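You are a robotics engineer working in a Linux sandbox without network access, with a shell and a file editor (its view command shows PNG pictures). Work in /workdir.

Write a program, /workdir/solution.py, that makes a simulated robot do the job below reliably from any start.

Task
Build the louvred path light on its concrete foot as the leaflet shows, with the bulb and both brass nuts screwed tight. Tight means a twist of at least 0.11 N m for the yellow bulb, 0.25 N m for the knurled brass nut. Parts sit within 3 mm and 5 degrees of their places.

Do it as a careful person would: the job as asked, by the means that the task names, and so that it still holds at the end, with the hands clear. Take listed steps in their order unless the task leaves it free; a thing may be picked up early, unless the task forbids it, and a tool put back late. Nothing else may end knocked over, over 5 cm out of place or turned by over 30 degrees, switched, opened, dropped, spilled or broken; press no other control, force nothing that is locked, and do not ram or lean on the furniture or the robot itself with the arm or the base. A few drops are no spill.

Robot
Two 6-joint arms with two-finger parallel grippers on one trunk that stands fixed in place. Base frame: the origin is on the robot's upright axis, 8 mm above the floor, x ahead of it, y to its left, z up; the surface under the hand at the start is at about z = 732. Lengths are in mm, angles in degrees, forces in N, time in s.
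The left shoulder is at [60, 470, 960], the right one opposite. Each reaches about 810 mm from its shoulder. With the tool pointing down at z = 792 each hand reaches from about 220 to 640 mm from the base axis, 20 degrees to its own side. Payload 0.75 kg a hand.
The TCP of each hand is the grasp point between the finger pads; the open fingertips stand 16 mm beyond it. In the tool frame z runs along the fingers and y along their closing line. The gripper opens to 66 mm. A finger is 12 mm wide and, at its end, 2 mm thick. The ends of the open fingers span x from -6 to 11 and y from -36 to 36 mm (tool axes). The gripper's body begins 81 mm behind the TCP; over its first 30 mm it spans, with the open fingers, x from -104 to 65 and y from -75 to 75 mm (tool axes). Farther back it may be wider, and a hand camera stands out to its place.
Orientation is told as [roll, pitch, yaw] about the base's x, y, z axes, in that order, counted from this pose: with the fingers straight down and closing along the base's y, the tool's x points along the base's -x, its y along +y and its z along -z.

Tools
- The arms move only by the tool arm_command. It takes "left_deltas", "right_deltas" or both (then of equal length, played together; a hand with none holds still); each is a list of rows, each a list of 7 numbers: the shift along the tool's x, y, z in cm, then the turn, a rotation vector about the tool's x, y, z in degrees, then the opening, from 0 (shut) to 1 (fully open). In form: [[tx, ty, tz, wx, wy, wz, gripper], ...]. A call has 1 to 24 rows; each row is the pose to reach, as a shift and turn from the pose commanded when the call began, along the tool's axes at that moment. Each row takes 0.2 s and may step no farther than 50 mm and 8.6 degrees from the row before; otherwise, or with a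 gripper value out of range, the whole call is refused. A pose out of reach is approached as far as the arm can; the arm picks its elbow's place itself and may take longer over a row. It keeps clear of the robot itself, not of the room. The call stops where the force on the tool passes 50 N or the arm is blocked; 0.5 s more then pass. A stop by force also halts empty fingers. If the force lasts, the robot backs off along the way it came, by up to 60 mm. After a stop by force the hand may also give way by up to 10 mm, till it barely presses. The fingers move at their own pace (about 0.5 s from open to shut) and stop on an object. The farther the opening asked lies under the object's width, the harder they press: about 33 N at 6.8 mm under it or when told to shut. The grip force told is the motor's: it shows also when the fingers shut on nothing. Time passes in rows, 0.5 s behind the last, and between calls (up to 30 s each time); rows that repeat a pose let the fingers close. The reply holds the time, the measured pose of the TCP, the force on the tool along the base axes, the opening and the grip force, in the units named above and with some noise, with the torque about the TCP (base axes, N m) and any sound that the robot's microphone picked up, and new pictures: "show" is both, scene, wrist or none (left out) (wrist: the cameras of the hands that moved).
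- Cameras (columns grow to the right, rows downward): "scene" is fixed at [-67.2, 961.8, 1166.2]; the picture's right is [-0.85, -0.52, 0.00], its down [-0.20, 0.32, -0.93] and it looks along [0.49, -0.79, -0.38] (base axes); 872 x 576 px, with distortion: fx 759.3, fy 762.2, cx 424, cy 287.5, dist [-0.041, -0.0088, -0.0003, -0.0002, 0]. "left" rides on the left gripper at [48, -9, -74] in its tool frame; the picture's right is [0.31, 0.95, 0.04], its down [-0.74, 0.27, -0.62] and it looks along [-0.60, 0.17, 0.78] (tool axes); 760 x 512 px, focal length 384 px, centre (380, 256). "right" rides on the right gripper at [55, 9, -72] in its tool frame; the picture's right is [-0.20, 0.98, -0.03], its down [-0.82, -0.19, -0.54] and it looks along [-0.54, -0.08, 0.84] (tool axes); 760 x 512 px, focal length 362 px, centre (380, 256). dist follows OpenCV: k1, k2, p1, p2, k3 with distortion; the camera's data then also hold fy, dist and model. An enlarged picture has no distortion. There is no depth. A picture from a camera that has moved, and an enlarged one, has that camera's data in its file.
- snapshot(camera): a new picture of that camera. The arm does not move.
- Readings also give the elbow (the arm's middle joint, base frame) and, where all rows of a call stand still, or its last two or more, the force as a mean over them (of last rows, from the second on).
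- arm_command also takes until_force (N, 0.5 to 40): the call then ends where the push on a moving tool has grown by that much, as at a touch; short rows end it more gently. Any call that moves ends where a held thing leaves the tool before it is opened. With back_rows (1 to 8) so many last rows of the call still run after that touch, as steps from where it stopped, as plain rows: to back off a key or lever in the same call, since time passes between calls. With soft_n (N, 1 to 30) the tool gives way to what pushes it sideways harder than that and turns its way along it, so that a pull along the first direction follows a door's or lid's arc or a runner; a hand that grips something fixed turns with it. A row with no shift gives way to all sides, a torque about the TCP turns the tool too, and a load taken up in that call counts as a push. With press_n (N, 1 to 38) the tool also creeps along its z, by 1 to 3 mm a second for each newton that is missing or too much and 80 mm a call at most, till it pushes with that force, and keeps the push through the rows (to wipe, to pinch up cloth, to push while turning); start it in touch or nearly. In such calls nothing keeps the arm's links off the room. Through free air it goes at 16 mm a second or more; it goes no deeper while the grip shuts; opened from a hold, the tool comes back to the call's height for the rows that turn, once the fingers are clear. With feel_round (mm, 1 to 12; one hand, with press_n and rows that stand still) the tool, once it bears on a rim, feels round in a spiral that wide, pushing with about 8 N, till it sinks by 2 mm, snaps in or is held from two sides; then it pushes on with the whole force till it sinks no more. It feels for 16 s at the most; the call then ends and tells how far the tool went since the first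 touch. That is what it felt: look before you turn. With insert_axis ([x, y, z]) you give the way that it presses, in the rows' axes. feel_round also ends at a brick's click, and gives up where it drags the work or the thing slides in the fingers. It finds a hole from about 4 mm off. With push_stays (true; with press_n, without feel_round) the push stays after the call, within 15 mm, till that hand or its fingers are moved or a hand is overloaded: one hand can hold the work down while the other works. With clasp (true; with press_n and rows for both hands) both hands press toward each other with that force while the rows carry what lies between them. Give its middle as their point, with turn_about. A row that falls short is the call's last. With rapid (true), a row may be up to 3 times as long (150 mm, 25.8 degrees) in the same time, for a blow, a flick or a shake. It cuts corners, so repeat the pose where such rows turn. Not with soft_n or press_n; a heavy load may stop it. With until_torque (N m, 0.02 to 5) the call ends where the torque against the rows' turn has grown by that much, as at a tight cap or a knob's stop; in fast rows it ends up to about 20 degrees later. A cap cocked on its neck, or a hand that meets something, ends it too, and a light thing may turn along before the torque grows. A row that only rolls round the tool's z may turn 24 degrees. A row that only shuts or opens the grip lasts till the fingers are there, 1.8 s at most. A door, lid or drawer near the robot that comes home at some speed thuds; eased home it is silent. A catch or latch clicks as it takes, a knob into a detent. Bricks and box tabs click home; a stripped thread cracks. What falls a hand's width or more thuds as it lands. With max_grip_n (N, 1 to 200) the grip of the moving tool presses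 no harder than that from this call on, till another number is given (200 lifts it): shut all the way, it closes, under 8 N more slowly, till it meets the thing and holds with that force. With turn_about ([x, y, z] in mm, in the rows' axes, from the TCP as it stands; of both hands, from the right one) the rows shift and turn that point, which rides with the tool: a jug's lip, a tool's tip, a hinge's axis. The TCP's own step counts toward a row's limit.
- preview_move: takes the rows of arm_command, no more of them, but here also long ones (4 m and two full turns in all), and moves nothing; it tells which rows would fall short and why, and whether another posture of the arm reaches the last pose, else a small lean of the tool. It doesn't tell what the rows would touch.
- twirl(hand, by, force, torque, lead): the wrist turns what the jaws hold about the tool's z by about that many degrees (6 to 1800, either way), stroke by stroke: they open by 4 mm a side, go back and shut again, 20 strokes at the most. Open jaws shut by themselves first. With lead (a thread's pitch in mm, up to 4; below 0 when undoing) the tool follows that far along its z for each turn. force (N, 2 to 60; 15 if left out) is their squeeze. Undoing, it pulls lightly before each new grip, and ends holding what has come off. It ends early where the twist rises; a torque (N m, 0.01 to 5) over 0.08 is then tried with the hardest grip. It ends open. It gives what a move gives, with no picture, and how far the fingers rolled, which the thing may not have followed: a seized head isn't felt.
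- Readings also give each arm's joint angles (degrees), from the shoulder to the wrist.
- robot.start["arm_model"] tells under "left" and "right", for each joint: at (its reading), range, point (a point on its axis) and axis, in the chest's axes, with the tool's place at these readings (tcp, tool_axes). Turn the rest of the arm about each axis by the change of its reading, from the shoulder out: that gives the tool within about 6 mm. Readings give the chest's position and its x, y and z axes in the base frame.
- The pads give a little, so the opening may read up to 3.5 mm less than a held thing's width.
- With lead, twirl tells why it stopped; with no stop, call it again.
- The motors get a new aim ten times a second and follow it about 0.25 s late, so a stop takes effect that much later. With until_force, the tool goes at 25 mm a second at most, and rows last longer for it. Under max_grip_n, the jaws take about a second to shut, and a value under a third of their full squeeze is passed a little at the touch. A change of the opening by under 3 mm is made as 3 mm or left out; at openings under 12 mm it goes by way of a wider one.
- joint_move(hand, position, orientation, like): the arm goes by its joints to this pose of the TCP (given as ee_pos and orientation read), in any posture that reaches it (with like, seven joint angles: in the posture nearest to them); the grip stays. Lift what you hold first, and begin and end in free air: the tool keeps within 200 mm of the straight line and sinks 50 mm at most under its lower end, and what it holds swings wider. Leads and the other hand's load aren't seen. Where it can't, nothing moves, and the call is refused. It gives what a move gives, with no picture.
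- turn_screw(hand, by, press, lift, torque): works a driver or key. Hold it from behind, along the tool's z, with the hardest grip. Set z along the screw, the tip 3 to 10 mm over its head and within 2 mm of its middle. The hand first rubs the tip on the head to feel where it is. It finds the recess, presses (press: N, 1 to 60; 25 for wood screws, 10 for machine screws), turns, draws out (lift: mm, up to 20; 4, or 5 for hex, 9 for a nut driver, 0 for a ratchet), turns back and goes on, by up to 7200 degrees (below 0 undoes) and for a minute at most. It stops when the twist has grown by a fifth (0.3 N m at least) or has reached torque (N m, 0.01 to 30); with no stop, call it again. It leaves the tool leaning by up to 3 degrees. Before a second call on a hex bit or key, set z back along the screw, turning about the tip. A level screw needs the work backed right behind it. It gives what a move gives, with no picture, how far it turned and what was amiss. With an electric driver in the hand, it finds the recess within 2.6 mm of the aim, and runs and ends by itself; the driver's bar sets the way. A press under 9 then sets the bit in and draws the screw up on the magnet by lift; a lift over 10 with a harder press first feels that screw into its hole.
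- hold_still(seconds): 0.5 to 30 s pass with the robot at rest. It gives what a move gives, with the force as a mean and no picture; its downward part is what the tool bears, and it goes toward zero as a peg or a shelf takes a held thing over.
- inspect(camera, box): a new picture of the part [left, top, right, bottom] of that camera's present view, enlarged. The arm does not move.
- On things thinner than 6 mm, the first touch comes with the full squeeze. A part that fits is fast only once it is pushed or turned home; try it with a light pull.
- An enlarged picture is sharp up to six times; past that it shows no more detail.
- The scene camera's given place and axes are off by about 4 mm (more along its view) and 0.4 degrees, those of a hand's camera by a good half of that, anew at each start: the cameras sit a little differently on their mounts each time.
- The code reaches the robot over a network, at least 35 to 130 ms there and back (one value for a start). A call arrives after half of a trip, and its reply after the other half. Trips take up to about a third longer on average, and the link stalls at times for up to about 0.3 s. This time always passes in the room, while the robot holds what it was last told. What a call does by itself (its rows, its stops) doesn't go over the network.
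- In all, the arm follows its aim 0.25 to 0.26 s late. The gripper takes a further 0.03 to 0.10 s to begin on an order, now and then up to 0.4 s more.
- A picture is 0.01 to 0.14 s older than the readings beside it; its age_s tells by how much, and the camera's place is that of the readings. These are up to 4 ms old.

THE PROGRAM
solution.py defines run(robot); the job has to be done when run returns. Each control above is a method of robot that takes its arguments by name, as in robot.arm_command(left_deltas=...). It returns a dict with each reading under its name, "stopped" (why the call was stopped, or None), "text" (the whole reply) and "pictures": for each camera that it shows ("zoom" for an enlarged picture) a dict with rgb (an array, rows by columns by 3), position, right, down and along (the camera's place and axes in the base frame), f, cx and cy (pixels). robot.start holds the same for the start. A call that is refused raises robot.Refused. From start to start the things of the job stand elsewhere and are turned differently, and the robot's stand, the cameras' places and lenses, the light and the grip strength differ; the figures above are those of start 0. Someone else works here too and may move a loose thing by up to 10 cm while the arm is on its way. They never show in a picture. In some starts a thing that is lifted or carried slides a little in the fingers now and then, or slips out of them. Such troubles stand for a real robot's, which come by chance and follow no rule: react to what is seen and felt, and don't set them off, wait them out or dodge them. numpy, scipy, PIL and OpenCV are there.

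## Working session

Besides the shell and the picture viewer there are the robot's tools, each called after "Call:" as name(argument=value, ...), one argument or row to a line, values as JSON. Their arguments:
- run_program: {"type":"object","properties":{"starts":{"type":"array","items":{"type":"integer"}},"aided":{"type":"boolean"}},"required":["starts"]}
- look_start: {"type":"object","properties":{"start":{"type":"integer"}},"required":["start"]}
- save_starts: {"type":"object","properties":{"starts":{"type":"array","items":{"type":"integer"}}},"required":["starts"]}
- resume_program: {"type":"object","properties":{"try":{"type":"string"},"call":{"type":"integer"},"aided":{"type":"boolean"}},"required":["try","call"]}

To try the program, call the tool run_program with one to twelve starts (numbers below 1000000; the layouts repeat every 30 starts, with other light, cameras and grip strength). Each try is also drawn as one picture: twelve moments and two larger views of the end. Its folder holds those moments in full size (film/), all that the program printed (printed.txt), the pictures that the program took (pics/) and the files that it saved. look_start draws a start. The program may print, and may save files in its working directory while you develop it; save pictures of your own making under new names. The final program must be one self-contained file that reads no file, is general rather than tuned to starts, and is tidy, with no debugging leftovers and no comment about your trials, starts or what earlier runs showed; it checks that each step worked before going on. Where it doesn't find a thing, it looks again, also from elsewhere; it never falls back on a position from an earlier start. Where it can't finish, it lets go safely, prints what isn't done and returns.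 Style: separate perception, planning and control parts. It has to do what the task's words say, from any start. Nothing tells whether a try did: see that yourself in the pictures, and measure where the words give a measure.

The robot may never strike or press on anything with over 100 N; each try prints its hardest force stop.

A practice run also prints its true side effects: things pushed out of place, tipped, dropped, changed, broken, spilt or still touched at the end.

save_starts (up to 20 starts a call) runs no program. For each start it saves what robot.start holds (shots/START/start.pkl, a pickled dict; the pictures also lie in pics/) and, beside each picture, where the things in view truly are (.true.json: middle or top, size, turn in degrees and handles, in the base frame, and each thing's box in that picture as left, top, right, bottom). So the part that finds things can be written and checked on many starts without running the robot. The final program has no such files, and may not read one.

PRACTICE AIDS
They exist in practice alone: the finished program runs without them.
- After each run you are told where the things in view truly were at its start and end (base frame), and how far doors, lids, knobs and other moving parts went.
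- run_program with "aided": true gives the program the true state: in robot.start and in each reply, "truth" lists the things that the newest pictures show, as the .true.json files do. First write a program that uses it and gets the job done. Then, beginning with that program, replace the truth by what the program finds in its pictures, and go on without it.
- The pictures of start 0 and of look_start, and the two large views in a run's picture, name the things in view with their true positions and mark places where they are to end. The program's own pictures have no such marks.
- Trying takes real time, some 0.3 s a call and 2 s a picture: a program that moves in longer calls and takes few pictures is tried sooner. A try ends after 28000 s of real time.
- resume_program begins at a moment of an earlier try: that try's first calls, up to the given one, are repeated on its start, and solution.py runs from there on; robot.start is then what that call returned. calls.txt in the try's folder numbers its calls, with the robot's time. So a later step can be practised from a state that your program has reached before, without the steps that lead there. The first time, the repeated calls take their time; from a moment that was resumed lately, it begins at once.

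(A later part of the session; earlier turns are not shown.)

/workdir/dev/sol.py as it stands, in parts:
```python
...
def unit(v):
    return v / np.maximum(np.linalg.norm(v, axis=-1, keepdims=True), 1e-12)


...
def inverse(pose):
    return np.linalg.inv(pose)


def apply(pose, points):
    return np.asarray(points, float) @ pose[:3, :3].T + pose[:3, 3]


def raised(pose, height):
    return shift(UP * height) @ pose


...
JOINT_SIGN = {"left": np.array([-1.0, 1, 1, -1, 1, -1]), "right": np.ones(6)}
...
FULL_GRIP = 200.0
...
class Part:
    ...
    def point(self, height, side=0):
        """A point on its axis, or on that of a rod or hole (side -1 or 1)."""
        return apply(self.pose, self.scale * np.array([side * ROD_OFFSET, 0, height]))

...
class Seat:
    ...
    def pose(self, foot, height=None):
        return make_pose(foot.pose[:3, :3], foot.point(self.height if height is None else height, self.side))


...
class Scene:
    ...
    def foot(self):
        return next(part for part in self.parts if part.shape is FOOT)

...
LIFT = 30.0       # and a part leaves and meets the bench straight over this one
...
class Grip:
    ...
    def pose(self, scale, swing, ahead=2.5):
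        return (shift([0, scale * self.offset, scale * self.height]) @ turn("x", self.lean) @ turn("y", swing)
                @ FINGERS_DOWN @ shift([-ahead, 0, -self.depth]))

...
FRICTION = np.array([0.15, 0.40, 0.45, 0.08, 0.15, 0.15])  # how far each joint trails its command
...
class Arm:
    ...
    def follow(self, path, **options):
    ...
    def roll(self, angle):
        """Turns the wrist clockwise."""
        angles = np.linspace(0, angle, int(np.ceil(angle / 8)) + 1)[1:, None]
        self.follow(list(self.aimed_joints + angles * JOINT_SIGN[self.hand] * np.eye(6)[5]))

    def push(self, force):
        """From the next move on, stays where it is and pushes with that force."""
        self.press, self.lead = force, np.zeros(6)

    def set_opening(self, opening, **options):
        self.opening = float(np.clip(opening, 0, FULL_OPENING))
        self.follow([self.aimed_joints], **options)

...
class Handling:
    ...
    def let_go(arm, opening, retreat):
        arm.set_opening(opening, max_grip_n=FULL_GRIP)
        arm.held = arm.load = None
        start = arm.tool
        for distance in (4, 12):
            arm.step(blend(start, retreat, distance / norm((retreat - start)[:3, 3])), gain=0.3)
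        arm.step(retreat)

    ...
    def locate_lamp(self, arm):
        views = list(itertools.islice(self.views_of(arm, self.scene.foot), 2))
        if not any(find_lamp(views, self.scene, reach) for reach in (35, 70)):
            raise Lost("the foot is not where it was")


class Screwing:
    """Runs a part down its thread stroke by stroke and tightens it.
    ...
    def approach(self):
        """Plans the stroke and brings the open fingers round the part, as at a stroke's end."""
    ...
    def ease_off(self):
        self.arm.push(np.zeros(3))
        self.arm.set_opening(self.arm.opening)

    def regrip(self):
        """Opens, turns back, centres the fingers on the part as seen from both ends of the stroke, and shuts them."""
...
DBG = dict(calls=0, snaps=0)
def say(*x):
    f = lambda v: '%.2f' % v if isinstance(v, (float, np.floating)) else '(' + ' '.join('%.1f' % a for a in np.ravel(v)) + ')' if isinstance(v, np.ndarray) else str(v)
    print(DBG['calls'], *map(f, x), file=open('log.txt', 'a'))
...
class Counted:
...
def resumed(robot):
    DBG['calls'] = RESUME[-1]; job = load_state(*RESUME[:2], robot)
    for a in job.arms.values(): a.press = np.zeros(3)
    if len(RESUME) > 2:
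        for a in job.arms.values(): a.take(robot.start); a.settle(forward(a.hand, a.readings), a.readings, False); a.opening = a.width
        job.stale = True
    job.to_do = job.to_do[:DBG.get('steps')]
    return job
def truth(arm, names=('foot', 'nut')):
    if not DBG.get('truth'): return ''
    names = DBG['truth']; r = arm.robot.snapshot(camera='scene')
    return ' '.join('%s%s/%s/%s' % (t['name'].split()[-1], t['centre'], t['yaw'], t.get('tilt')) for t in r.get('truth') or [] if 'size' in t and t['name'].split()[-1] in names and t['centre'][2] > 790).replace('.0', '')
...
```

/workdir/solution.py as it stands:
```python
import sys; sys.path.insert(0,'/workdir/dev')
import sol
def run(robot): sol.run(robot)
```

Call:
run_program(
  starts=[41,42,43,44,45,46,47],
)

```text
start 41: the program ran to its end; ended at 1252 s after 1173 calls; force stops 0; side effects: none; picture: runs/056_start41/film.png
truly, at the start (base frame, mm): concrete lamp foot middle [460.0, 209.0, 815.0], turned -81.0 degrees; tinted lamp jar middle [571.0, 299.0, 788.0], turned -175.0 degrees; white spacer tube middle [543.0, 217.0, 757.0], turned 90.0 degrees; white spacer tube middle [297.0, -143.0, 745.0], turned 17.0 degrees; green louvre ring middle [285.0, 485.0, 751.0], turned 98.0 degrees; white spacer tube middle [427.0, -99.0, 757.0], turned -73.0 degrees; white spacer tube middle [466.0, 320.0, 757.0], turned -146.0 degrees; green louvre ring middle [520.0, 499.0, 751.0], turned 119.0 degrees; white spacer tube middle [373.0, -95.0, 757.0], turned 19.0 degrees; white spacer tube middle [505.0, -108.0, 757.0], turned -67.0 degrees; black lamp hood middle [565.0, 44.0, 766.0], turned 85.0 degrees; yellow bulb middle [383.0, 121.0, 757.0], turned 149.0 degrees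; knurled brass nut middle [528.0, -59.0, 750.0], turned 75.0 degrees; knurled brass nut middle [405.0, -61.0, 750.0], turned 47.0 degrees; path light board middle [431.0, 220.0, 743.0], turned -85.0 degrees
truly, at the end (base frame, mm): concrete lamp foot middle [425.0, 230.0, 815.0], turned -92.0 degrees; tinted lamp jar middle [425.0, 230.0, 827.0], turned 164.0 degrees; white spacer tube middle [424.0, 184.0, 797.0], turned -80.0 degrees; green louvre ring middle [425.0, 229.0, 838.0], turned 87.0 degrees; white spacer tube middle [427.0, 274.0, 829.0], turned -126.0 degrees; white spacer tube middle [427.0, 275.0, 797.0], turned -154.0 degrees; green louvre ring middle [425.0, 229.0, 806.0], turned -92.0 degrees; white spacer tube middle [426.0, 275.0, 862.0], turned -56.0 degrees; black lamp hood middle [425.0, 230.0, 886.0], turned 87.0 degrees; knurled brass nut middle [424.0, 184.0, 887.0], turned 121.0 degrees; knurled brass nut middle [426.0, 275.0, 887.0], turned 114.0 degrees; path light board middle [431.0, 218.0, 743.0], turned -85.0 degrees; amber bulb middle [564.0, 742.0, 763.0], turned -113.0 degrees; black lamp holder middle [487.0, 776.0, 760.0], turned -113.0 degrees
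The path light is built; the bulb and both nuts are tight.

start 42: the program ran to its end; ended at 1462 s after 1347 calls; force stops 0; side effects: none; picture: runs/056_start42/film.png
truly, at the start (base frame, mm): concrete lamp foot middle [599.0, 106.0, 817.0], turned 78.0 degrees; tinted lamp jar middle [476.0, 231.0, 793.0], turned 97.0 degrees; white spacer tube middle [272.0, -97.0, 753.0], turned -17.0 degrees; white spacer tube middle [369.0, 297.0, 764.0], turned 13.0 degrees; green louvre ring middle [326.0, 466.0, 759.0], turned -97.0 degrees; white spacer tube middle [418.0, -42.0, 764.0], turned -93.0 degrees; white spacer tube middle [444.0, 124.0, 764.0], turned -81.0 degrees; green louvre ring middle [547.0, 387.0, 759.0], turned 18.0 degrees; white spacer tube middle [500.0, 143.0, 764.0], turned -36.0 degrees; white spacer tube middle [270.0, -18.0, 753.0], turned 144.0 degrees; black lamp hood middle [512.0, -84.0, 773.0], turned 103.0 degrees; yellow bulb middle [300.0, 183.0, 767.0], turned 101.0 degrees; knurled brass nut middle [315.0, 129.0, 758.0], turned -17.0 degrees; knurled brass nut middle [384.0, -74.0, 758.0], turned -41.0 degrees; path light board middle [436.0, 181.0, 751.0], turned -88.0 degrees; black lamp holder middle [533.0, 667.0, 767.0], turned -94.0 degrees
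truly, at the end (base frame, mm): concrete lamp foot middle [427.0, 234.0, 819.0], turned 55.0 degrees; green louvre ring middle [429.0, 235.0, 841.0], turned 55.0 degrees; green louvre ring middle [427.0, 234.0, 810.0], turned 55.0 degrees; black lamp hood middle [428.0, 235.0, 886.0], turned 55.0 degrees; knurled brass nut middle [403.0, 199.0, 888.0], turned 111.0 degrees; knurled brass nut middle [452.0, 270.0, 888.0], turned -68.0 degrees; black lamp holder middle [533.0, 667.0, 767.0], turned -94.0 degrees; amber bulb middle [612.0, 662.0, 770.0], turned -94.0 degrees; black lamp holder middle [537.0, 735.0, 767.0], turned -94.0 degrees; four-hole block middle [572.0, 699.0, 748.0], turned -94.0 degrees; path light board middle [434.0, 180.0, 751.0], turned -88.0 degrees; amber bulb middle [616.0, 730.0, 770.0], turned -94.0 degrees
The path light is built; the bulb and both nuts are tight.

start 43: the program ran to its end; ended at 1528 s after 1334 calls; force stops 0; side effects: none; picture: runs/056_start43/film.png
truly, at the start (base frame, mm): concrete lamp foot middle [472.0, 186.0, 820.0], turned -70.0 degrees; tinted lamp jar middle [682.0, 207.0, 766.0], turned -88.0 degrees; white spacer tube middle [482.0, -119.0, 764.0], turned 0.0 degrees; white spacer tube middle [341.0, -28.0, 764.0], turned -98.0 degrees; green louvre ring middle [364.0, 421.0, 758.0], turned 77.0 degrees; white spacer tube middle [293.0, 200.0, 764.0], turned -74.0 degrees; white spacer tube middle [599.0, 265.0, 745.0], turned 89.0 degrees; green louvre ring middle [571.0, 471.0, 758.0], turned 78.0 degrees; white spacer tube middle [548.0, 329.0, 764.0], turned -145.0 degrees; white spacer tube middle [305.0, 1.0, 764.0], turned -81.0 degrees; black lamp hood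 middle [522.0, -5.0, 772.0], turned -76.0 degrees; yellow bulb middle [354.0, 72.0, 767.0], turned 176.0 degrees; knurled brass nut middle [316.0, -160.0, 748.0], turned 176.0 degrees; knurled brass nut middle [386.0, -70.0, 757.0], turned -11.0 degrees; path light board middle [435.0, 202.0, 750.0], turned -88.0 degrees; black lamp holder middle [514.0, 693.0, 767.0], turned -63.0 degrees
truly, at the end (base frame, mm): concrete lamp foot middle [413.0, 234.0, 820.0], turned -74.0 degrees; tinted lamp jar middle [413.0, 234.0, 832.0], turned -115.0 degrees; white spacer tube middle [424.0, 192.0, 865.0], turned 9.0 degrees; green louvre ring middle [413.0, 234.0, 811.0], turned 106.0 degrees; white spacer tube middle [401.0, 277.0, 834.0], turned 98.0 degrees; green louvre ring middle [412.0, 233.0, 842.0], turned 105.0 degrees; white spacer tube middle [424.0, 192.0, 802.0], turned 70.0 degrees; white spacer tube middle [425.0, 192.0, 834.0], turned -177.0 degrees; black lamp hood middle [412.0, 234.0, 888.0], turned -74.0 degrees; knurled brass nut middle [425.0, 192.0, 890.0], turned -53.0 degrees; knurled brass nut middle [401.0, 277.0, 890.0], turned -13.0 degrees; black lamp holder middle [514.0, 693.0, 767.0], turned -63.0 degrees; black lamp holder middle [482.0, 755.0, 767.0], turned -63.0 degrees; path light board middle [434.0, 202.0, 750.0], turned -88.0 degrees; amber bulb middle [586.0, 731.0, 769.0], turned -63.0 degrees; four-hole block middle [532.0, 742.0, 747.0], turned -63.0 degrees
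The path light is built; the bulb and both nuts are tight.

start 44: the program ran to its end; ended at 1463 s after 1310 calls; force stops 0; side effects: none; picture: runs/056_start44/film.png
truly, at the start (base frame, mm): concrete lamp foot middle [459.0, 124.0, 823.0], turned -82.0 degrees; tinted lamp jar middle [595.0, 188.0, 798.0], turned 71.0 degrees; white spacer tube middle [268.0, -3.0, 751.0], turned 85.0 degrees; white spacer tube middle [612.0, 140.0, 758.0], turned 6.0 degrees; green louvre ring middle [383.0, 368.0, 763.0], turned -134.0 degrees; white spacer tube middle [358.0, -100.0, 769.0], turned -140.0 degrees; white spacer tube middle [553.0, 58.0, 769.0], turned -81.0 degrees; green louvre ring middle [602.0, 368.0, 763.0], turned -108.0 degrees; white spacer tube middle [271.0, -212.0, 758.0], turned 48.0 degrees; white spacer tube middle [332.0, -3.0, 769.0], turned 27.0 degrees; black lamp hood middle [515.0, -143.0, 777.0], turned -1.0 degrees; yellow bulb middle [393.0, 276.0, 772.0], turned 18.0 degrees; knurled brass nut middle [443.0, -2.0, 762.0], turned -27.0 degrees; knurled brass nut middle [373.0, -140.0, 762.0], turned 147.0 degrees; path light board middle [448.0, 121.0, 755.0], turned -98.0 degrees
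truly, at the end (base frame, mm): concrete lamp foot middle [370.0, 157.0, 823.0], turned -90.0 degrees; tinted lamp jar middle [370.0, 157.0, 835.0], turned -10.0 degrees; white spacer tube middle [370.0, 115.0, 836.0], turned 87.0 degrees; green louvre ring middle [370.0, 157.0, 814.0], turned -91.0 degrees; green louvre ring middle [369.0, 157.0, 845.0], turned -90.0 degrees; white spacer tube middle [369.0, 114.0, 867.0], turned 40.0 degrees; black lamp hood middle [369.0, 157.0, 889.0], turned -90.0 degrees; knurled brass nut middle [370.0, 199.0, 891.0], turned 91.0 degrees; knurled brass nut middle [370.0, 114.0, 891.0], turned -143.0 degrees; black lamp holder middle [644.0, 605.0, 772.0], turned -91.0 degrees; black lamp holder middle [645.0, 672.0, 772.0], turned -91.0 degrees; amber bulb middle [723.0, 604.0, 774.0], turned -91.0 degrees
The path light is built; the bulb and both nuts are tight.

start 45: the program ran to its end; ended at 1859 s after 1710 calls; force stops 0; side effects: none; picture: runs/056_start45/film.png
truly, at the start (base frame, mm): concrete lamp foot middle [438.0, -48.0, 823.0], turned -85.0 degrees; tinted lamp jar middle [547.0, 118.0, 797.0], turned -138.0 degrees; white spacer tube middle [285.0, -303.0, 768.0], turned -104.0 degrees; white spacer tube middle [427.0, -338.0, 768.0], turned 128.0 degrees; green louvre ring middle [373.0, 246.0, 763.0], turned 125.0 degrees; white spacer tube middle [288.0, -102.0, 768.0], turned -49.0 degrees; white spacer tube middle [335.0, -228.0, 768.0], turned -37.0 degrees; green louvre ring middle [586.0, 274.0, 761.0], turned 131.0 degrees; white spacer tube middle [543.0, -100.0, 768.0], turned 143.0 degrees; white spacer tube middle [234.0, -306.0, 768.0], turned 106.0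 degrees; black lamp hood middle [458.0, -247.0, 777.0], turned -37.0 degrees; yellow bulb middle [463.0, 60.0, 771.0], turned 141.0 degrees; knurled brass nut middle [290.0, -193.0, 762.0], turned -92.0 degrees; knurled brass nut middle [325.0, -293.0, 762.0], turned 147.0 degrees; black lamp holder middle [610.0, 526.0, 771.0], turned -133.0 degrees; black lamp holder middle [656.0, 575.0, 771.0], turned -133.0 degrees
truly, at the end (base frame, mm): concrete lamp foot middle [425.0, 132.0, 823.0], turned -85.0 degrees; green louvre ring middle [425.0, 131.0, 814.0], turned 94.0 degrees; green louvre ring middle [425.0, 131.0, 845.0], turned 94.0 degrees; black lamp hood middle [425.0, 132.0, 889.0], turned 94.0 degrees; knurled brass nut middle [422.0, 175.0, 891.0], turned -8.0 degrees; knurled brass nut middle [429.0, 89.0, 891.0], turned -123.0 degrees; black lamp holder middle [610.0, 526.0, 771.0], turned -133.0 degrees; amber bulb middle [668.0, 472.0, 774.0], turned -133.0 degrees; black lamp holder middle [656.0, 575.0, 771.0], turned -133.0 degrees; four-hole block middle [660.0, 525.0, 752.0], turned -133.0 degrees; amber bulb middle [714.0, 521.0, 774.0], turned -133.0 degrees; red work t-shirt middle [721.0, -390.0, 787.0], its own corners (two of the hem, then the upper outer ends) [[729.0, -297.0, 746.0], [738.0, -404.0, 744.0], [607.0, -290.0, 755.0], [791.0, -333.0, 744.0]], the middle of its top edge [672.0, -494.0, 747.0], 12% lying open
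The path light is built; the bulb and both nuts are tight.

start 46: the program ran to its end; ended at 1778 s after 1637 calls; force stops 0; side effects: none; picture: runs/056_start46/film.png
truly, at the start (base frame, mm): concrete lamp foot middle [532.0, 203.0, 826.0], turned -89.0 degrees; tinted lamp jar middle [643.0, 254.0, 801.0], turned -60.0 degrees; white spacer tube middle [662.0, -77.0, 771.0], turned -123.0 degrees; white spacer tube middle [631.0, 179.0, 771.0], turned -175.0 degrees; green louvre ring middle [386.0, 445.0, 766.0], turned 29.0 degrees; white spacer tube middle [432.0, -84.0, 771.0], turned -30.0 degrees; white spacer tube middle [412.0, -32.0, 771.0], turned 4.0 degrees; green louvre ring middle [602.0, 427.0, 766.0], turned 85.0 degrees; white spacer tube middle [384.0, 137.0, 771.0], turned -8.0 degrees; white spacer tube middle [452.0, -118.0, 771.0], turned 109.0 degrees; black lamp hood middle [589.0, 29.0, 780.0], turned 95.0 degrees; yellow bulb middle [390.0, 89.0, 774.0], turned -85.0 degrees; knurled brass nut middle [547.0, -176.0, 754.0], turned 26.0 degrees; knurled brass nut middle [539.0, -79.0, 765.0], turned 74.0 degrees; path light board middle [517.0, 179.0, 758.0], turned -81.0 degrees
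truly, at the end (base frame, mm): concrete lamp foot middle [460.0, 316.0, 826.0], turned -94.0 degrees; tinted lamp jar middle [460.0, 317.0, 838.0], turned -118.0 degrees; green louvre ring middle [460.0, 316.0, 817.0], turned 86.0 degrees; white spacer tube middle [457.0, 274.0, 840.0], turned 108.0 degrees; green louvre ring middle [460.0, 317.0, 848.0], turned 86.0 degrees; white spacer tube middle [457.0, 274.0, 809.0], turned -117.0 degrees; white spacer tube middle [457.0, 274.0, 871.0], turned -152.0 degrees; black lamp hood middle [461.0, 316.0, 893.0], turned 86.0 degrees; knurled brass nut middle [463.0, 359.0, 895.0], turned -139.0 degrees; knurled brass nut middle [457.0, 273.0, 895.0], turned -121.0 degrees; black lamp holder middle [586.0, 688.0, 774.0], turned -98.0 degrees; amber bulb middle [665.0, 677.0, 777.0], turned -98.0 degrees; path light board middle [516.0, 179.0, 758.0], turned -81.0 degrees
The path light is built; the bulb and both nuts are tight.

start 47: the program ran to its end; ended at 1520 s after 1441 calls; force stops 0; side effects: none; picture: runs/056_start47/film.png
truly, at the start (base frame, mm): concrete lamp foot middle [510.0, 232.0, 813.0], turned -171.0 degrees; tinted lamp jar middle [369.0, 99.0, 787.0], turned -115.0 degrees; white spacer tube middle [275.0, 295.0, 747.0], turned -50.0 degrees; white spacer tube middle [374.0, -6.0, 758.0], turned 45.0 degrees; green louvre ring middle [295.0, 441.0, 752.0], turned -19.0 degrees; white spacer tube middle [435.0, 131.0, 758.0], turned -164.0 degrees; white spacer tube middle [592.0, 327.0, 747.0], turned 69.0 degrees; green louvre ring middle [528.0, 513.0, 752.0], turned 23.0 degrees; white spacer tube middle [318.0, -59.0, 740.0], turned -74.0 degrees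; white spacer tube middle [371.0, -101.0, 758.0], turned 48.0 degrees; black lamp hood middle [569.0, 81.0, 767.0], turned 175.0 degrees; yellow bulb middle [332.0, 328.0, 771.0], turned -3.0 degrees; knurled brass nut middle [481.0, -71.0, 752.0], turned -151.0 degrees; knurled brass nut middle [452.0, -21.0, 752.0], turned 169.0 degrees; path light board middle [445.0, 241.0, 744.0], turned -81.0 degrees
truly, at the end (base frame, mm): concrete lamp foot middle [448.0, 267.0, 813.0], turned -175.0 degrees; tinted lamp jar middle [448.0, 266.0, 825.0], turned -87.0 degrees; white spacer tube middle [405.0, 262.0, 827.0], turned 143.0 degrees; green louvre ring middle [447.0, 267.0, 804.0], turned 7.0 degrees; white spacer tube middle [490.0, 271.0, 796.0], turned -24.0 degrees; green louvre ring middle [447.0, 267.0, 835.0], turned 6.0 degrees; white spacer tube middle [405.0, 262.0, 858.0], turned 104.0 degrees; black lamp hood middle [448.0, 266.0, 880.0], turned -175.0 degrees; knurled brass nut middle [491.0, 271.0, 882.0], turned 155.0 degrees; knurled brass nut middle [404.0, 263.0, 882.0], turned 141.0 degrees; path light board middle [445.0, 241.0, 744.0], turned -81.0 degrees
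The path light is built; the bulb and both nuts are tight.
```

```bash
cd /workdir; for s in 41 42 43 44 45 46 47; do echo "== $s"; grep -E "TROUBLE|tight|gone" runs/056_start$s/log.txt | cut -c1-150; done
```

```text
== 41
897   tight 30 0.22 0.25 0.29 0.27 0.30 0.28 0.31 0.33 0.34 0.37 0.37 0.40 (0.3 0.3 -1.5) 
1160   tight 30 0.17 0.22 0.23 0.19 0.32 0.29 0.27 0.33 0.36 0.32 0.39 0.42 (-1.6 0.8 -1.6) 
== 42
114 TROUBLE the bulb has moved
187   tight? 30 0.04 19 0.00 0.00 0.07 -0.00 0.05 -0.01 -0.00 -0.02 -0.01 0.01 (0.7 0.8 0.5) 
350   tight? 30 0.00 3 0.00 0.00 0.20 (-0.3 -0.8 -1.0) 
744 TROUBLE stopped in row 10 (left hand): the held thing left the tool; the commanded pose is now the measured one
744 TROUBLE the nut slipped out
765    gone nut (311.9 124.6 790.9) 0.01
1042   tight 30 0.13 0.19 0.16 0.25 0.26 0.23 0.30 0.32 0.35 0.33 0.39 0.42 (0.0 0.7 -1.2) 
1334   tight 30 0.19 0.20 0.24 0.28 0.27 0.29 0.34 0.32 0.38 0.34 0.39 0.39 (-0.3 1.2 -1.2) 
== 43
150   tight? 30 0.07 7 0.00 0.00 0.10 0.06 0.06 -0.06 0.06 (1.5 1.9 -2.0) 
202   tight? 45 0.04 31 0.03 0.03 0.00 0.07 0.03 0.01 0.00 0.03 0.04 -0.00 (0.3 -0.4 -1.8) 
230   tight? 45 0.00 3 0.00 0.00 0.07 (0.9 0.5 -1.8) 
289   tight 45 0.00 0.00 0.07 0.10 0.04 0.06 0.07 0.10 0.23 0.61 (0.1 0.2 0.3) 
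504 TROUBLE the tube is not where it was
523    gone tube (304.7 -0.3 764.4) -0.00
873   tight? 30 0.05 73 0.03 0.04 0.03 0.08 0.04 0.03 0.05 0.02 0.05 0.03 (-0.2 0.1 0.9) 
1056   tight 30 0.23 0.19 0.24 0.26 0.27 0.29 0.29 0.32 0.31 0.35 0.41 0.38 (-1.0 0.8 -2.2) 
1321   tight 30 0.18 0.21 0.25 0.22 0.28 0.27 0.28 0.34 0.34 0.39 0.35 0.42 (-0.6 1.1 -0.5) 
== 44
47 TROUBLE there is no free way
49 TROUBLE the bulb has moved
296   tight 30 0.00 0.00 0.10 0.15 0.15 0.03 0.11 0.14 0.25 0.49 (0.9 1.1 0.5) 
985   tight 30 0.18 0.22 0.24 0.21 0.28 0.27 0.24 0.33 0.34 0.37 0.40 0.41 (0.2 -0.1 -1.1) 
1297   tight 30 0.23 0.25 0.31 0.33 0.32 0.35 0.36 0.35 0.34 0.39 0.36 0.41 (0.6 1.6 -1.2) 
== 45
244   tight? 30 0.04 24 0.00 0.00 0.08 0.02 0.02 0.06 0.00 0.00 0.03 0.04 (-0.3 0.3 -1.2) 
358   tight? 30 0.15 7 0.00 0.11 0.09 0.16 0.16 0.14 (-0.2 0.4 -1.5) 
389   tight 45 0.00 0.00 -0.00 0.20 0.17 0.22 0.24 0.52 (0.2 -0.1 -1.0) 
427 TROUBLE the jar did not go onto its seat
479 TROUBLE the tube is not where it was
498    gone tube (545.6 -104.7 768.2) -0.03
1015 TROUBLE the nut did not go onto its seat
1105   tight? 30 0.06 24 0.00 0.00 0.07 0.07 0.03 0.00 0.04 -0.00 0.06 0.01 (-0.4 0.9 -0.1) 
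1198   tight? 30 0.00 3 0.00 0.00 0.08 (0.8 1.2 0.1) 
1290   tight? 30 0.06 24 0.00 0.00 0.07 0.05 0.06 0.04 0.06 0.03 0.06 0.05 (0.8 0.9 1.3) 
1364   tight 30 0.25 0.23 0.28 0.30 0.28 0.32 0.33 0.33 0.33 0.37 0.39 0.37 (-0.0 1.4 -0.7) 
1697   tight 30 0.20 0.23 0.22 0.25 0.30 0.30 0.28 0.33 0.33 0.34 0.39 0.40 (-1.0 1.0 -1.2) 
== 46
55 TROUBLE the bulb has moved
57 TROUBLE the bulb has moved
288   tight? 30 0.00 3 0.00 0.00 0.12 (-0.5 0.7 -0.7) 
301   tight 30 0.00 0.00 0.23 0.54 (-0.3 2.2 -1.4) 
434 TROUBLE stopped in row 3 (left hand): the held thing left the tool; the commanded pose is now the measured one
434 TROUBLE the ring slipped out
1049   tight? 30 0.25 26 0.21 0.26 0.23 0.25 0.25 0.26 0.20 0.21 0.26 0.22 (-0.1 3.9 -2.7) 
1096   tight? 45 0.36 24 0.34 0.38 0.33 0.35 0.37 0.36 0.28 0.28 0.29 0.26 (-1.5 -0.8 -4.5) 
1449   tight? 30 0.28 37 0.24 0.22 0.25 0.25 0.30 0.30 0.20 0.27 0.26 0.23 (-0.5 3.2 -2.3) 
1494   tight? 45 0.28 23 0.23 0.30 0.24 0.30 0.27 0.28 0.24 0.23 0.20 0.05 (-1.8 -3.1 -3.1) 
1536   tight? 20 0.28 20 0.18 0.17 0.25 0.31 0.27 0.25 0.30 0.25 0.21 0.25 (-0.0 -3.2 -1.6) 
1579   tight? 35 0.30 19 0.23 0.16 0.21 0.29 0.30 0.30 0.27 0.21 0.24 0.17 (-0.4 -3.1 -0.7) 
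1624   tight? 60 0.23 20 0.19 0.15 0.21 0.24 0.19 0.25 0.21 0.22 0.22 0.16 (-1.0 -3.2 -3.6) 
== 47
159   tight? 30 0.00 3 0.00 0.00 0.07 (-0.0 1.3 -1.4) 
228   tight? 30 0.04 6 0.00 0.00 0.08 0.04 -0.02 0.02 (-0.7 1.7 -0.3) 
285   tight? 30 0.05 6 0.00 0.00 0.08 0.05 0.01 0.07 (-0.5 1.7 -0.2) 
300   tight 30 0.00 0.00 0.14 0.10 0.11 0.07 0.35 (-0.6 0.9 -0.2) 
346 TROUBLE the tube has moved
350 TROUBLE the tube is not where it was
369    gone tube (446.2 138.1 759.8) 0.03
678 TROUBLE the hood slid in the fingers
689 TROUBLE the hood did not go onto its seat
1106   tight 30 0.20 0.24 0.25 0.29 0.29 0.26 0.31 0.30 0.30 0.35 0.38 0.40 (0.0 0.3 -1.1) 
1428   tight 30 0.18 0.19 0.22 0.30 0.28 0.29 0.31 0.30 0.36 0.36 0.38 0.45 (-0.5 0.7 -0.8) 
```

```bash
cd /workdir; dev/lr 056_46 1380 1640 | cut -c1-140; cat src/g_control.py; ls runs/056_start46/*.pkl | tail -30 | xargs -n1 basename | tr '\n' ' '
```

```text
1397 stroke 0.00 0.07 (0.2 1.6 -0.6) 20.20 [-1.0, 2.2, 3.2] 
1402 see (-0.3 1.0 -0.7) 0.71 132.64
1404 grip 0 (-0.3 -0.8 0.1) (-0.0 -0.1 14.1) 20.20 
1414 snug 0.16 (-0.3 0.2 -1.2) 
1449 tight? 30 0.28 37 0.24 0.22 0.25 0.25 0.30 0.30 0.20 0.27 0.26 0.23 (-0.5 3.2 -2.3) 
1460 foot (1.1 -0.4 0.1) (-0.1 0.0 2.6) 0.54 0.46 0.48 #124 #125
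1466 closed in (0.0 0.3 0.3)
1470 see (-1.9 0.2 -0.5) 0.73 132.09
1473 grip 1 (-0.4 -0.7 -0.3) (0.2 -0.0 14.1) 19.50 
1494 tight? 45 0.28 23 0.23 0.30 0.24 0.30 0.27 0.28 0.24 0.23 0.20 0.05 (-1.8 -3.1 -3.1) 
1505 foot (1.1 0.3 -0.2) (-0.2 -0.3 2.2) 0.56 0.48 0.59 #126 #127
1511 closed in (0.3 0.4 -0.2)
1515 see (-0.5 0.4 0.1) 0.73 132.22
1518 grip 1 (0.1 0.2 -1.1) (-0.0 0.1 13.0) 19.50 
1536 tight? 20 0.28 20 0.18 0.17 0.25 0.31 0.27 0.25 0.30 0.25 0.21 0.25 (-0.0 -3.2 -1.6) 
1547 foot (1.2 0.2 -0.3) (-0.1 -0.5 -0.2) 0.56 0.45 0.73 #128 #129
1553 closed in (-0.1 0.6 0.1)
1557 see (-0.2 0.2 0.2) 0.72 132.45
1562 grip 3 (-0.5 0.3 0.8) (-0.4 0.0 14.9) 19.70 
1579 tight? 35 0.30 19 0.23 0.16 0.21 0.29 0.30 0.30 0.27 0.21 0.24 0.17 (-0.4 -3.1 -0.7) 
1590 foot (-0.7 -0.9 0.2) (-0.1 0.0 -0.4) 0.54 0.44 0.72 #130 #131
1596 closed in (-0.1 -0.1 -0.2)
1600 see (0.1 0.5 -0.1) 0.72 132.39
1606 grip 4 (-0.9 0.5 1.1) (-1.2 0.2 15.2) 19.70 
1624 tight? 60 0.23 20 0.19 0.15 0.21 0.24 0.19 0.25 0.21 0.22 0.22 0.16 (-1.0 -3.2 -3.6) 
1635 foot (0.2 0.9 -0.2) (0.0 -0.2 0.7) 0.54 0.44 0.73 #132 #133
1636 seat nut (-0.2 0.1 1.7) 0.95 0.72 #134
# =====================================================================================
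# Control
# =====================================================================================


class Trouble(Exception):
    """A step did not go as planned."""


def ask(robot, control, **arguments):
    try:
        return getattr(robot, control)(**arguments)
    except robot.Refused as refusal:
        raise Trouble(f"a call was refused ({refusal})") from None


def fault_of(reply):
    return reply["stopped"] or ("out of reach" in reply["text"] and "the arm fell short")


FRICTION = np.array([0.15, 0.40, 0.45, 0.08, 0.15, 0.15])  # how far each joint trails its command
FRICTION_PER_LOAD = np.array([0.0, 0.10, 0.0, 0.3, 0.3, 0.0])  # and how much farther per N m
SAG_PER_LOAD = np.array([0.0, 0.175, 0.09, 0.75, 0.4, 0.0])
STIFFNESS = np.array([4.6, 4.6, 4.0, 1.36, 1.0, 0.2])  # N m per degree
REVERSAL = np.array([0.05, 0.12, 0.12, 0.12, 0.12, 0.12])  # the change of aim over which the lead builds up
MOST_BIAS = np.array([13.0] * 3 + [2.0] * 3)


class Arm:
    """Drives one arm along true joint paths, making up for its friction and sag."""

    def __init__(self, robot, hand):
        self.robot, self.hand = robot, hand
        self.take(robot.start)
        self.lens = robot.start["pictures"][hand]
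        self.settle(forward(hand, self.readings), self.readings, sure=False)
        self.model = ArmModel(hand, inverse(self.command) @ told_camera(self.lens))
        self.opening, self.press = FULL_OPENING, np.zeros(3)
        self.held = self.load = self.grip = None  # the part in the fingers, the same in the tool frame, its grip

    def take(self, reply):
        self.reply = reply
        [say('  !!', l[:150]) for l in reply['text'].split('\n') if DBG['calls'] and not l.startswith(('left', 'right', 'chest', 'clock', 'pic', 'truth'))]  #D
        self.readings = read_joints(reply, self.hand)
        self.width = float(reply[self.hand + "_width"])

    def settle(self, command, aim, sure):
        """Starts afresh from a commanded pose; after a stop that is known only roughly."""
        self.command, self.aim, self.sure = command, aim, sure
        self.lead, self.bias = np.zeros(6), np.zeros(6)

    @property
    def joints(self):
        return self.model.true_joints(self.readings)

    @property
    def tool(self):
        return self.model.tool(self.joints)

    @property
    def twisting(self):
        """The torque (N m) with which the wrist turns clockwise, its own friction included."""
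        return -float(np.dot(self.reply[self.hand + "_wrist_torque"], self.command[:3, 2]))

    def jump(self, readings):
        """Goes to these joint readings by the robot's own move, after which the command is known."""
        pose = forward(self.hand, readings - SAG_PER_LOAD * gravity_torques(self.hand, readings))
        angles = Rotation.from_matrix((pose @ FINGERS_DOWN)[:3, :3]).as_euler("xyz", degrees=True)
        self.take(ask(self.robot, "joint_move", hand=self.hand, position=pose[:3, 3].tolist(),
                      orientation=angles.tolist()))
        self.settle(pose, readings, sure=True)

    def rows(self, path):
        """Rows of arm_command for a list of true joint angles."""
        rows, start = [], inverse(self.command)
        for joints in path:
            aim = self.model.readings_for(joints)
            load, push = gravity_torques(self.hand, aim), push_torques(self.hand, joints, self.press)
            self.aim, self.lead = aim, np.clip(self.lead + (aim - self.aim) / REVERSAL + push, -1, 1)
            self.command = forward(self.hand, aim + (FRICTION + FRICTION_PER_LOAD * np.abs(load)) * self.lead
                                   - SAG_PER_LOAD * load + push / STIFFNESS)
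            step = start @ self.command
            rows.append([*(step[:3, 3] / 10).tolist(), *rotation_vector(step).tolist(), self.opening / FULL_OPENING])
        return rows

    def follow(self, path, **options):
        if not np.isfinite(path).all():
            raise Trouble("a pose is out of reach")
        for first in range(0, len(path), 24):
            command, aim = self.command, self.aim
            try:
                rows = {self.hand + "_deltas": self.rows(path[first:first + 24])}
                self.take(ask(self.robot, "arm_command", **rows, **options))
            except Trouble:
                self.settle(command, aim, self.sure)
                raise
            if fault := fault_of(self.reply):
                self.settle(forward(self.hand, self.readings), self.readings, sure=False)
                raise Trouble(fault)

    @property
    def aimed_joints(self):
        return self.model.true_joints(self.aim)

    def travel(self, corners):
        """Moves through free air: briskly, or gently with a load."""
        path, pace = [self.aimed_joints], (22, 9) if self.load else (40, 14)
        for corner in corners:
            if np.abs(corner - path[-1]).max() > 0.01:
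                path += joint_path(self.hand, path[-1], corner, *pace) + [corner]
        self.bias = np.zeros(6)
        self.follow(path[1:], rapid=True)

    def step(self, goal, gain=0.55, focus=FINGERTIP, **options):
        """One straight move, aimed off by what the last ones missed; returns how far the focus fell short."""
        place = shift(apply(goal, focus))
        aimed = place @ twist(self.bias) @ inverse(place) @ goal
        self.follow(straight_path(self.model, self.model.tool(self.aimed_joints), aimed, 8.0, 4.0), **options)
        miss = apply(goal, focus) - apply(self.tool, focus)
        self.bias += np.r_[gain * miss, 0.4 * np.max(gain) * rotation_vector(goal @ inverse(self.tool))]
        self.bias = np.clip(self.bias, -MOST_BIAS, MOST_BIAS)
        return miss

    def roll(self, angle):
        """Turns the wrist clockwise."""
        angles = np.linspace(0, angle, int(np.ceil(angle / 8)) + 1)[1:, None]
        self.follow(list(self.aimed_joints + angles * JOINT_SIGN[self.hand] * np.eye(6)[5]))

    def push(self, force):
        """From the next move on, stays where it is and pushes with that force."""
        self.press, self.lead = force, np.zeros(6)

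    def set_opening(self, opening, **options):
        self.opening = float(np.clip(opening, 0, FULL_OPENING))
        self.follow([self.aimed_joints], **options)

    def foresee(self, joints, opening):
        """A blank view as the camera would have it in that posture."""
        camera = forward(self.hand, self.model.readings_for(joints)) @ self.model.bracket
        place = dict(zip(("right", "down", "along", "position"), camera[:3].T))
        return View({**self.lens, **place}, self.model, opening)

    def picture(self, target, radius):
        """The camera's view, enlarged about a ball of that radius."""
        local = apply(inverse(self.model.camera(self.readings)), target)
        full = np.array([self.lens["cx"], self.lens["cy"]], float)
        share = np.clip(self.lens["f"] * radius * norm(local) / local[2] ** 2 / full[1], 0.2, 1)
        middle = np.clip(full + self.lens["f"] * local[:2] / local[2], share * full, (2 - share) * full)
        box = np.rint([*(middle - share * full), *(middle + share * full)]).astype(int)
        reply = ask(self.robot, "inspect", camera=self.hand, box=box.tolist())
        return View(reply["pictures"]["zoom"], self.model, self.width)
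log.pkl log455.pkl state1108.pkl state1171.pkl state18.pkl state313.pkl state343.pkl state381.pkl state420.pkl state488.pkl state525.pkl state562.pkl state592.pkl state627.pkl state690.pkl state723.pkl state782.pkl state83.pkl 
```

```bash
cd /workdir; dev/use 056_start46 1171,1460; cat >> solution.py <<'E'
from sol import *
def run(robot):
    robot=Counted(robot); job=resumed(robot); a=job.worker; h=job.hands; sc=job.scene
    DBG['truth']=('foot','nut')
    seat=job.to_do[0]; nut=[p for p,s in sc.mounted.items() if s==seat][0]
    nut.pose=seat.pose(sc.foot,132); h.locate_lamp(a)
    S=Screwing(h,a,nut); S.approach()
    def show(n): say(n,'aim',a.aim[5],'read',a.readings[5],'T',a.twisting,'w',a.width,a.reply['left_finger_force'],apply(inverse(a.tool),S.pose(0)[:3,3]),a.reply['left_contact_force'])
    S.regrip(); a.set_opening(S.opening)
    for i in range(8): a.roll(3); show('free')
    for mode in ('slow','fast','slow','faster','slow'):
        S.regrip(); a.set_opening(0,max_grip_n=FULL_GRIP)
        if mode=='slow':
            for i in range(14):
                a.push(min(3+i,8)*unit(sc.foot.point(-80)-nut.centre)); a.roll(1.5); show(mode)
                if i%4==3: say(truth(a))
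        else:
            a.push(8*unit(sc.foot.point(-80)-nut.centre)); a.roll(2); show(mode)
            a.follow([a.aimed_joints+(8 if mode=='fast' else 23)*JOINT_SIGN['left']*np.eye(6)[5]],rapid=True); show(mode); say(truth(a))
            a.follow([a.aimed_joints+8*JOINT_SIGN['left']*np.eye(6)[5]],rapid=True); show(mode); say(truth(a))
        S.ease_off()
E
```

```text
(no output)
```

Call:
resume_program(
  try="056_start46",
  call=1460,
  aided=true,
)

```text
start 46: the program ran to its end; ended at 1700 s after 141 calls; force stops 0; side effects: pl nut0 is still touched; picture: runs/057_start46/film.png
truly, at the start (base frame, mm): concrete lamp foot middle [532.0, 203.0, 826.0], turned -89.0 degrees; tinted lamp jar middle [643.0, 254.0, 801.0], turned -60.0 degrees; white spacer tube middle [662.0, -77.0, 771.0], turned -123.0 degrees; white spacer tube middle [631.0, 179.0, 771.0], turned -175.0 degrees; green louvre ring middle [386.0, 445.0, 766.0], turned 29.0 degrees; white spacer tube middle [432.0, -84.0, 771.0], turned -30.0 degrees; white spacer tube middle [412.0, -32.0, 771.0], turned 4.0 degrees; green louvre ring middle [602.0, 427.0, 766.0], turned 85.0 degrees; white spacer tube middle [384.0, 137.0, 771.0], turned -8.0 degrees; white spacer tube middle [452.0, -118.0, 771.0], turned 109.0 degrees; black lamp hood middle [589.0, 29.0, 780.0], turned 95.0 degrees; yellow bulb middle [390.0, 89.0, 774.0], turned -85.0 degrees; knurled brass nut middle [547.0, -176.0, 754.0], turned 26.0 degrees; knurled brass nut middle [539.0, -79.0, 765.0], turned 74.0 degrees; path light board middle [517.0, 179.0, 758.0], turned -81.0 degrees
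truly, at the end (base frame, mm): concrete lamp foot middle [458.0, 314.0, 826.0], turned -96.0 degrees; tinted lamp jar middle [458.0, 314.0, 838.0], turned -121.0 degrees; white spacer tube middle [462.0, 356.0, 809.0], turned 105.0 degrees; green louvre ring middle [458.0, 314.0, 817.0], turned 83.0 degrees; white spacer tube middle [462.0, 356.0, 840.0], turned -74.0 degrees; white spacer tube middle [453.0, 272.0, 840.0], turned 106.0 degrees; green louvre ring middle [459.0, 314.0, 848.0], turned 84.0 degrees; white spacer tube middle [454.0, 271.0, 809.0], turned -119.0 degrees; white spacer tube middle [453.0, 271.0, 871.0], turned -155.0 degrees; black lamp hood middle [459.0, 314.0, 893.0], turned 84.0 degrees; yellow bulb middle [458.0, 314.0, 830.0], turned -109.0 degrees; knurled brass nut middle [463.0, 357.0, 895.0], turned -139.0 degrees; knurled brass nut middle [453.0, 271.0, 895.0], turned -123.0 degrees; path light board middle [516.0, 179.0, 758.0], turned -81.0 degrees; black lamp holder middle [586.0, 688.0, 774.0], turned -98.0 degrees; amber bulb middle [665.0, 677.0, 777.0], turned -98.0 degrees
```

```bash
cd /workdir; cut -c1-140 runs/057_start46/log.txt | sed 's/aim //; s/read //' | awk '!/slow/ || NR%2==0'
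```

```text
1460   !! 1.43 times; it has an f, cx and cy of its own
1460   !! 1.43 times; it has an f, cx and cy of its own
1466   foot (-3.6 4.2 0.0) (-0.1 0.0 2.5) 0.56 0.47 0.51 #1 #2
1472   closed in (0.0 -0.3 -0.9)
1476    see (-2.1 0.6 -0.2) 0.75 131.81
1479    grip 0 (-0.3 -1.0 -0.4) (0.3 -1.0 14.4) 19.50 foot[462, 313, 826]/-94/0 nut[465, 356, 895]/-131/0 nut[458, 270, 895]/-121/0
1481 free 131.11 131.05 T 0.02 w 27.50 0.00 (0.3 -0.9 0.4) [-2.2, 1.2, -0.8]
1482 free 128.11 128.30 T 0.01 w 27.50 0.00 (0.3 -0.9 0.4) [-2.0, -0.8, -1.8]
1483 free 125.11 125.32 T -0.00 w 27.50 0.00 (0.2 -0.9 0.4) [-2.9, 0.9, -1.2]
1484 free 122.11 122.06 T 0.00 w 27.50 0.00 (0.2 -0.9 0.4) [-2.4, 0.7, -1.0]
1485 free 119.11 118.95 T -0.04 w 27.50 0.10 (0.1 -0.9 0.4) [-2.6, 0.5, -1.3]
1486 free 116.11 116.10 T 0.03 w 27.50 0.10 (0.1 -1.0 0.4) [-2.9, 0.0, -2.3]
1487 free 113.11 113.11 T -0.01 w 27.50 0.10 (0.0 -1.0 0.4) [-2.5, 0.5, -1.1]
1488 free 110.11 110.01 T -0.03 w 27.50 0.10 (-0.0 -1.0 0.4) [-2.4, 1.6, -1.5]
1492    see (-1.0 0.2 0.5) 0.73 132.30
1495    grip 0 (-0.4 -0.2 -0.1) (-0.2 -0.2 13.9) 19.50 foot[461, 314, 826]/-94/0 nut[465, 357, 895]/-131/0 nut[458, 271, 895]/-121/0
1498 slow 131.05 131.92 T 0.22 w 19.50 32.50 (0.0 0.1 -0.3) [-0.3, 1.3, 7.1]
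1500 slow 128.05 129.21 T 0.32 w 19.50 33.10 (0.2 0.1 -0.5) [1.6, 1.5, 8.8]
1501 foot[461, 314, 826]/-94/0 nut[465, 357, 895]/-131/0 nut[458, 271, 895]/-121/0
1502 slow 126.55 127.42 T 0.27 w 19.50 33.10 (0.4 0.2 -0.4) [3.3, -0.3, 10.0]
1504 slow 123.55 125.02 T 0.32 w 19.70 32.60 (0.2 0.4 -0.8) [5.9, -0.6, 14.1]
1506 foot[461, 314, 826]/-94/0 nut[464, 357, 895]/-132/0 nut[458, 271, 895]/-121/0
1508 slow 119.05 120.53 T 0.32 w 19.90 33.30 (-0.1 0.3 -0.9) [-0.5, 1.4, 8.5]
1510 slow 116.05 117.31 T 0.29 w 20.20 33.20 (-0.4 0.1 -1.0) [0.5, 0.3, 8.5]
1511 foot[461, 314, 826]/-94/0 nut[464, 357, 895]/-133/0 nut[458, 271, 895]/-122/0
1512 slow 114.55 115.61 T 0.28 w 20.20 32.70 (-0.6 -0.3 -1.3) [0.3, 0.8, 8.0]
1518    see (-0.2 -0.3 0.4) 0.76 132.71
1525    grip 4 (-0.9 0.9 1.0) (-0.9 0.6 14.8) 19.50 foot[461, 314, 826]/-95/0 nut[464, 357, 895]/-134/0 nut[457, 271, 895]/-122/0
1527 fast 131.98 131.87 T 0.04 w 19.50 32.90 (-0.4 0.9 -0.0) [8.7, -2.2, 15.9]
1528 fast 123.98 124.75 T 0.27 w 19.50 33.10 (-0.4 0.8 -1.6) [8.8, -1.4, 13.3]
1529 foot[461, 314, 826]/-95/0 nut[464, 357, 895]/-134/0 nut[457, 271, 895]/-122/0
1530 fast 115.98 117.50 T 0.30 w 19.90 33.00 (-0.3 -0.0 -2.0) [3.6, -0.9, 6.4]
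1531 foot[461, 314, 826]/-95/0 nut[464, 357, 895]/-134/0 nut[457, 271, 895]/-122/0
1536    see (0.2 -0.1 0.2) 0.76 132.96
1541    grip 2 (-0.0 0.0 -0.7) (0.2 0.1 13.3) 19.70 foot[460, 314, 826]/-95/0 nut[464, 357, 895]/-135/0 nut[457, 271, 895]/-122/0
1544 slow 131.14 131.24 T 0.06 w 19.50 33.60 (0.0 0.1 -0.9) [2.5, -1.1, 5.8]
1546 slow 128.14 128.75 T 0.17 w 19.50 32.80 (0.1 0.3 -1.0) [6.7, -1.6, 10.6]
1547 foot[460, 314, 826]/-95/0 nut[464, 357, 895]/-135/0 nut[457, 271, 895]/-122/0
1548 slow 126.64 127.20 T 0.20 w 19.50 33.20 (0.3 0.2 -1.1) [6.0, -1.1, 9.5]
1550 slow 123.64 124.91 T 0.32 w 19.50 33.40 (0.6 0.1 -1.3) [6.5, -0.5, 9.6]
1552 foot[460, 314, 826]/-95/0 nut[464, 357, 895]/-135/0 nut[456, 271, 895]/-122/0
1554 slow 119.14 120.70 T 0.35 w 19.70 32.80 (0.6 0.1 -1.6) [5.6, -0.3, 11.7]
1556 slow 116.14 117.82 T 0.30 w 19.90 33.00 (0.2 -0.2 -1.6) [6.0, -1.2, 9.6]
1557 foot[460, 314, 826]/-95/0 nut[464, 357, 895]/-136/0 nut[456, 271, 895]/-122/0
1558 slow 114.64 116.04 T 0.31 w 19.90 33.10 (-0.1 -0.4 -1.6) [6.7, -1.2, 8.6]
1564    see (-0.3 0.2 -0.0) 0.75 132.95
1568    grip 1 (0.2 -0.7 -1.0) (0.2 -0.5 13.1) 19.90 foot[460, 314, 826]/-95/0 nut[464, 357, 895]/-136/0 nut[456, 271, 895]/-122/0
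1570 faster 132.11 132.33 T 0.03 w 19.70 33.30 (0.3 -0.4 -1.1) [6.2, -1.5, 8.9]
1571 faster 109.11 109.82 T 0.25 w 20.20 32.50 (-1.7 -0.6 -2.1) [6.1, -1.7, 10.8]
1572 foot[458, 313, 826]/-97/0 nut[463, 356, 895]/-138/0 nut[453, 270, 895]/-124/0
1573 faster 101.11 101.54 T -0.01 w 19.70 32.90 (-3.2 -1.1 -2.3) [2.1, -1.5, 5.8]
1574 foot[458, 313, 826]/-97/0 nut[463, 356, 895]/-138/0 nut[453, 270, 895]/-124/0
1579    see (-1.2 -0.2 0.1) 0.77 133.07
1582    grip 0 (-0.2 0.3 0.2) (-0.2 0.2 14.5) 19.90 foot[458, 314, 826]/-96/0 nut[463, 356, 895]/-138/0 nut[453, 271, 895]/-123/0
1585 slow 131.11 131.22 T -0.03 w 19.70 33.30 (-0.5 0.1 0.5) [2.8, -0.5, 6.3]
1587 slow 128.11 128.48 T 0.12 w 19.50 33.10 (-0.6 0.1 0.2) [0.1, 0.5, 7.1]
1588 foot[458, 314, 826]/-96/0 nut[463, 357, 895]/-138/0 nut[453, 271, 895]/-123/0
1589 slow 126.61 127.17 T 0.15 w 19.50 33.20 (-0.4 0.1 0.1) [6.6, -1.2, 8.5]
1591 slow 123.61 124.58 T 0.19 w 19.50 33.10 (-0.4 0.2 -0.1) [6.0, -1.0, 13.1]
1593 foot[458, 314, 826]/-96/0 nut[463, 357, 895]/-138/0 nut[453, 271, 895]/-123/0
1595 slow 119.11 120.55 T 0.28 w 19.50 32.70 (-0.5 0.1 -0.5) [7.7, 0.3, 12.6]
1597 slow 116.11 117.34 T 0.31 w 19.70 33.50 (-0.5 -0.1 -0.8) [6.1, -2.0, 8.9]
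1598 foot[458, 314, 826]/-96/0 nut[463, 357, 895]/-138/0 nut[453, 271, 895]/-123/0
1599 slow 114.61 115.99 T 0.28 w 19.70 32.40 (-0.6 -0.2 -0.9) [2.5, -1.5, 8.5]
```

```bash
cd /workdir; dev/use 056_start46 1171,1460; cat > dev/exp_head.py <<'E'
from sol import *
def run(robot):
    robot=Counted(robot); job=resumed(robot); a=job.worker; h=job.hands; sc=job.scene
    DBG['truth']=('foot','nut')
    seat=job.to_do[0]; nut=[p for p,s in sc.mounted.items() if s==seat][0]
    nut.pose=seat.pose(sc.foot,132); h.locate_lamp(a)
    S=Screwing(h,a,nut); S.approach()
    def show(n): say(n,a.aim[5],a.readings[5],'T',a.twisting,'w',a.width,apply(inverse(a.tool),S.pose(0)[:3,3]))
    def push(f): a.push(f*unit(sc.foot.point(-80)-nut.centre))
    def rollto(d,**k): a.follow([a.aimed_joints+x*JOINT_SIGN['left']*np.eye(6)[5] for x in np.atleast_1d(d)],**k)
E
cat dev/exp_head.py >> solution.py; cat >> solution.py <<'E'
    sol.FRICTION[5]=0
    S.regrip(); push(7); a.set_opening(0,max_grip_n=FULL_GRIP)
    for rep in range(2):
        out=[]
        for i in range(16):
            rollto(0.7); out.append((a.readings[5],a.readings[5]-a.aim[5],a.twisting))
            if np.mean([o[2] for o in out[-2:]])>0.28: break
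        say('up',*['%.2f/%.2f/%.2f'%o for o in out]); out=[]
        for i in range(14):
            rollto(-0.25); out.append((a.readings[5],a.readings[5]-a.aim[5],a.twisting))
        say('down',*['%.2f/%.2f/%.2f'%o for o in out])
    S.ease_off()
    for tq in (0.15,0.2,0.25,0.28,0.31,0.35):
        S.regrip(); push(8); a.set_opening(0,max_grip_n=FULL_GRIP); show('before')
        try: rollto(np.arange(1,25)*0.7,until_torque=tq)
        except Trouble as t: say('stop',tq,t)
        show('after %s'%tq); say(truth(a))
        a.press=np.zeros(3); h.let_go(a,S.opening,raised(a.tool,LIFT)); a.sure=False; S.approach()
E
```

```text
(no output)
```

Call:
resume_program(
  try="056_start46",
  call=1460,
  aided=true,
)

```text
start 46: the program ran to its end; ended at 1837 s after 212 calls; force stops 0; side effects: none; picture: runs/058_start46/film.png
truly, at the start (base frame, mm): concrete lamp foot middle [532.0, 203.0, 826.0], turned -89.0 degrees; tinted lamp jar middle [643.0, 254.0, 801.0], turned -60.0 degrees; white spacer tube middle [662.0, -77.0, 771.0], turned -123.0 degrees; white spacer tube middle [631.0, 179.0, 771.0], turned -175.0 degrees; green louvre ring middle [386.0, 445.0, 766.0], turned 29.0 degrees; white spacer tube middle [432.0, -84.0, 771.0], turned -30.0 degrees; white spacer tube middle [412.0, -32.0, 771.0], turned 4.0 degrees; green louvre ring middle [602.0, 427.0, 766.0], turned 85.0 degrees; white spacer tube middle [384.0, 137.0, 771.0], turned -8.0 degrees; white spacer tube middle [452.0, -118.0, 771.0], turned 109.0 degrees; black lamp hood middle [589.0, 29.0, 780.0], turned 95.0 degrees; yellow bulb middle [390.0, 89.0, 774.0], turned -85.0 degrees; knurled brass nut middle [547.0, -176.0, 754.0], turned 26.0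 degrees; knurled brass nut middle [539.0, -79.0, 765.0], turned 74.0 degrees; path light board middle [517.0, 179.0, 758.0], turned -81.0 degrees
truly, at the end (base frame, mm): concrete lamp foot middle [460.0, 313.0, 826.0], turned -95.0 degrees; green louvre ring middle [461.0, 313.0, 817.0], turned 85.0 degrees; white spacer tube middle [456.0, 271.0, 840.0], turned 107.0 degrees; green louvre ring middle [461.0, 314.0, 848.0], turned 85.0 degrees; white spacer tube middle [457.0, 271.0, 809.0], turned -118.0 degrees; white spacer tube middle [457.0, 271.0, 871.0], turned -154.0 degrees; black lamp hood middle [461.0, 313.0, 893.0], turned 85.0 degrees; knurled brass nut middle [464.0, 356.0, 895.0], turned -137.0 degrees; knurled brass nut middle [456.0, 270.0, 895.0], turned -122.0 degrees; path light board middle [516.0, 179.0, 758.0], turned -81.0 degrees; black lamp holder middle [586.0, 688.0, 774.0], turned -98.0 degrees; amber bulb middle [665.0, 677.0, 777.0], turned -98.0 degrees; path light leaflet middle [890.0, 339.0, 879.0], turned -75.0 degrees; four-hole block middle [628.0, 716.0, 756.0], turned -98.0 degrees; black lamp holder middle [596.0, 755.0, 774.0], turned -98.0 degrees
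```

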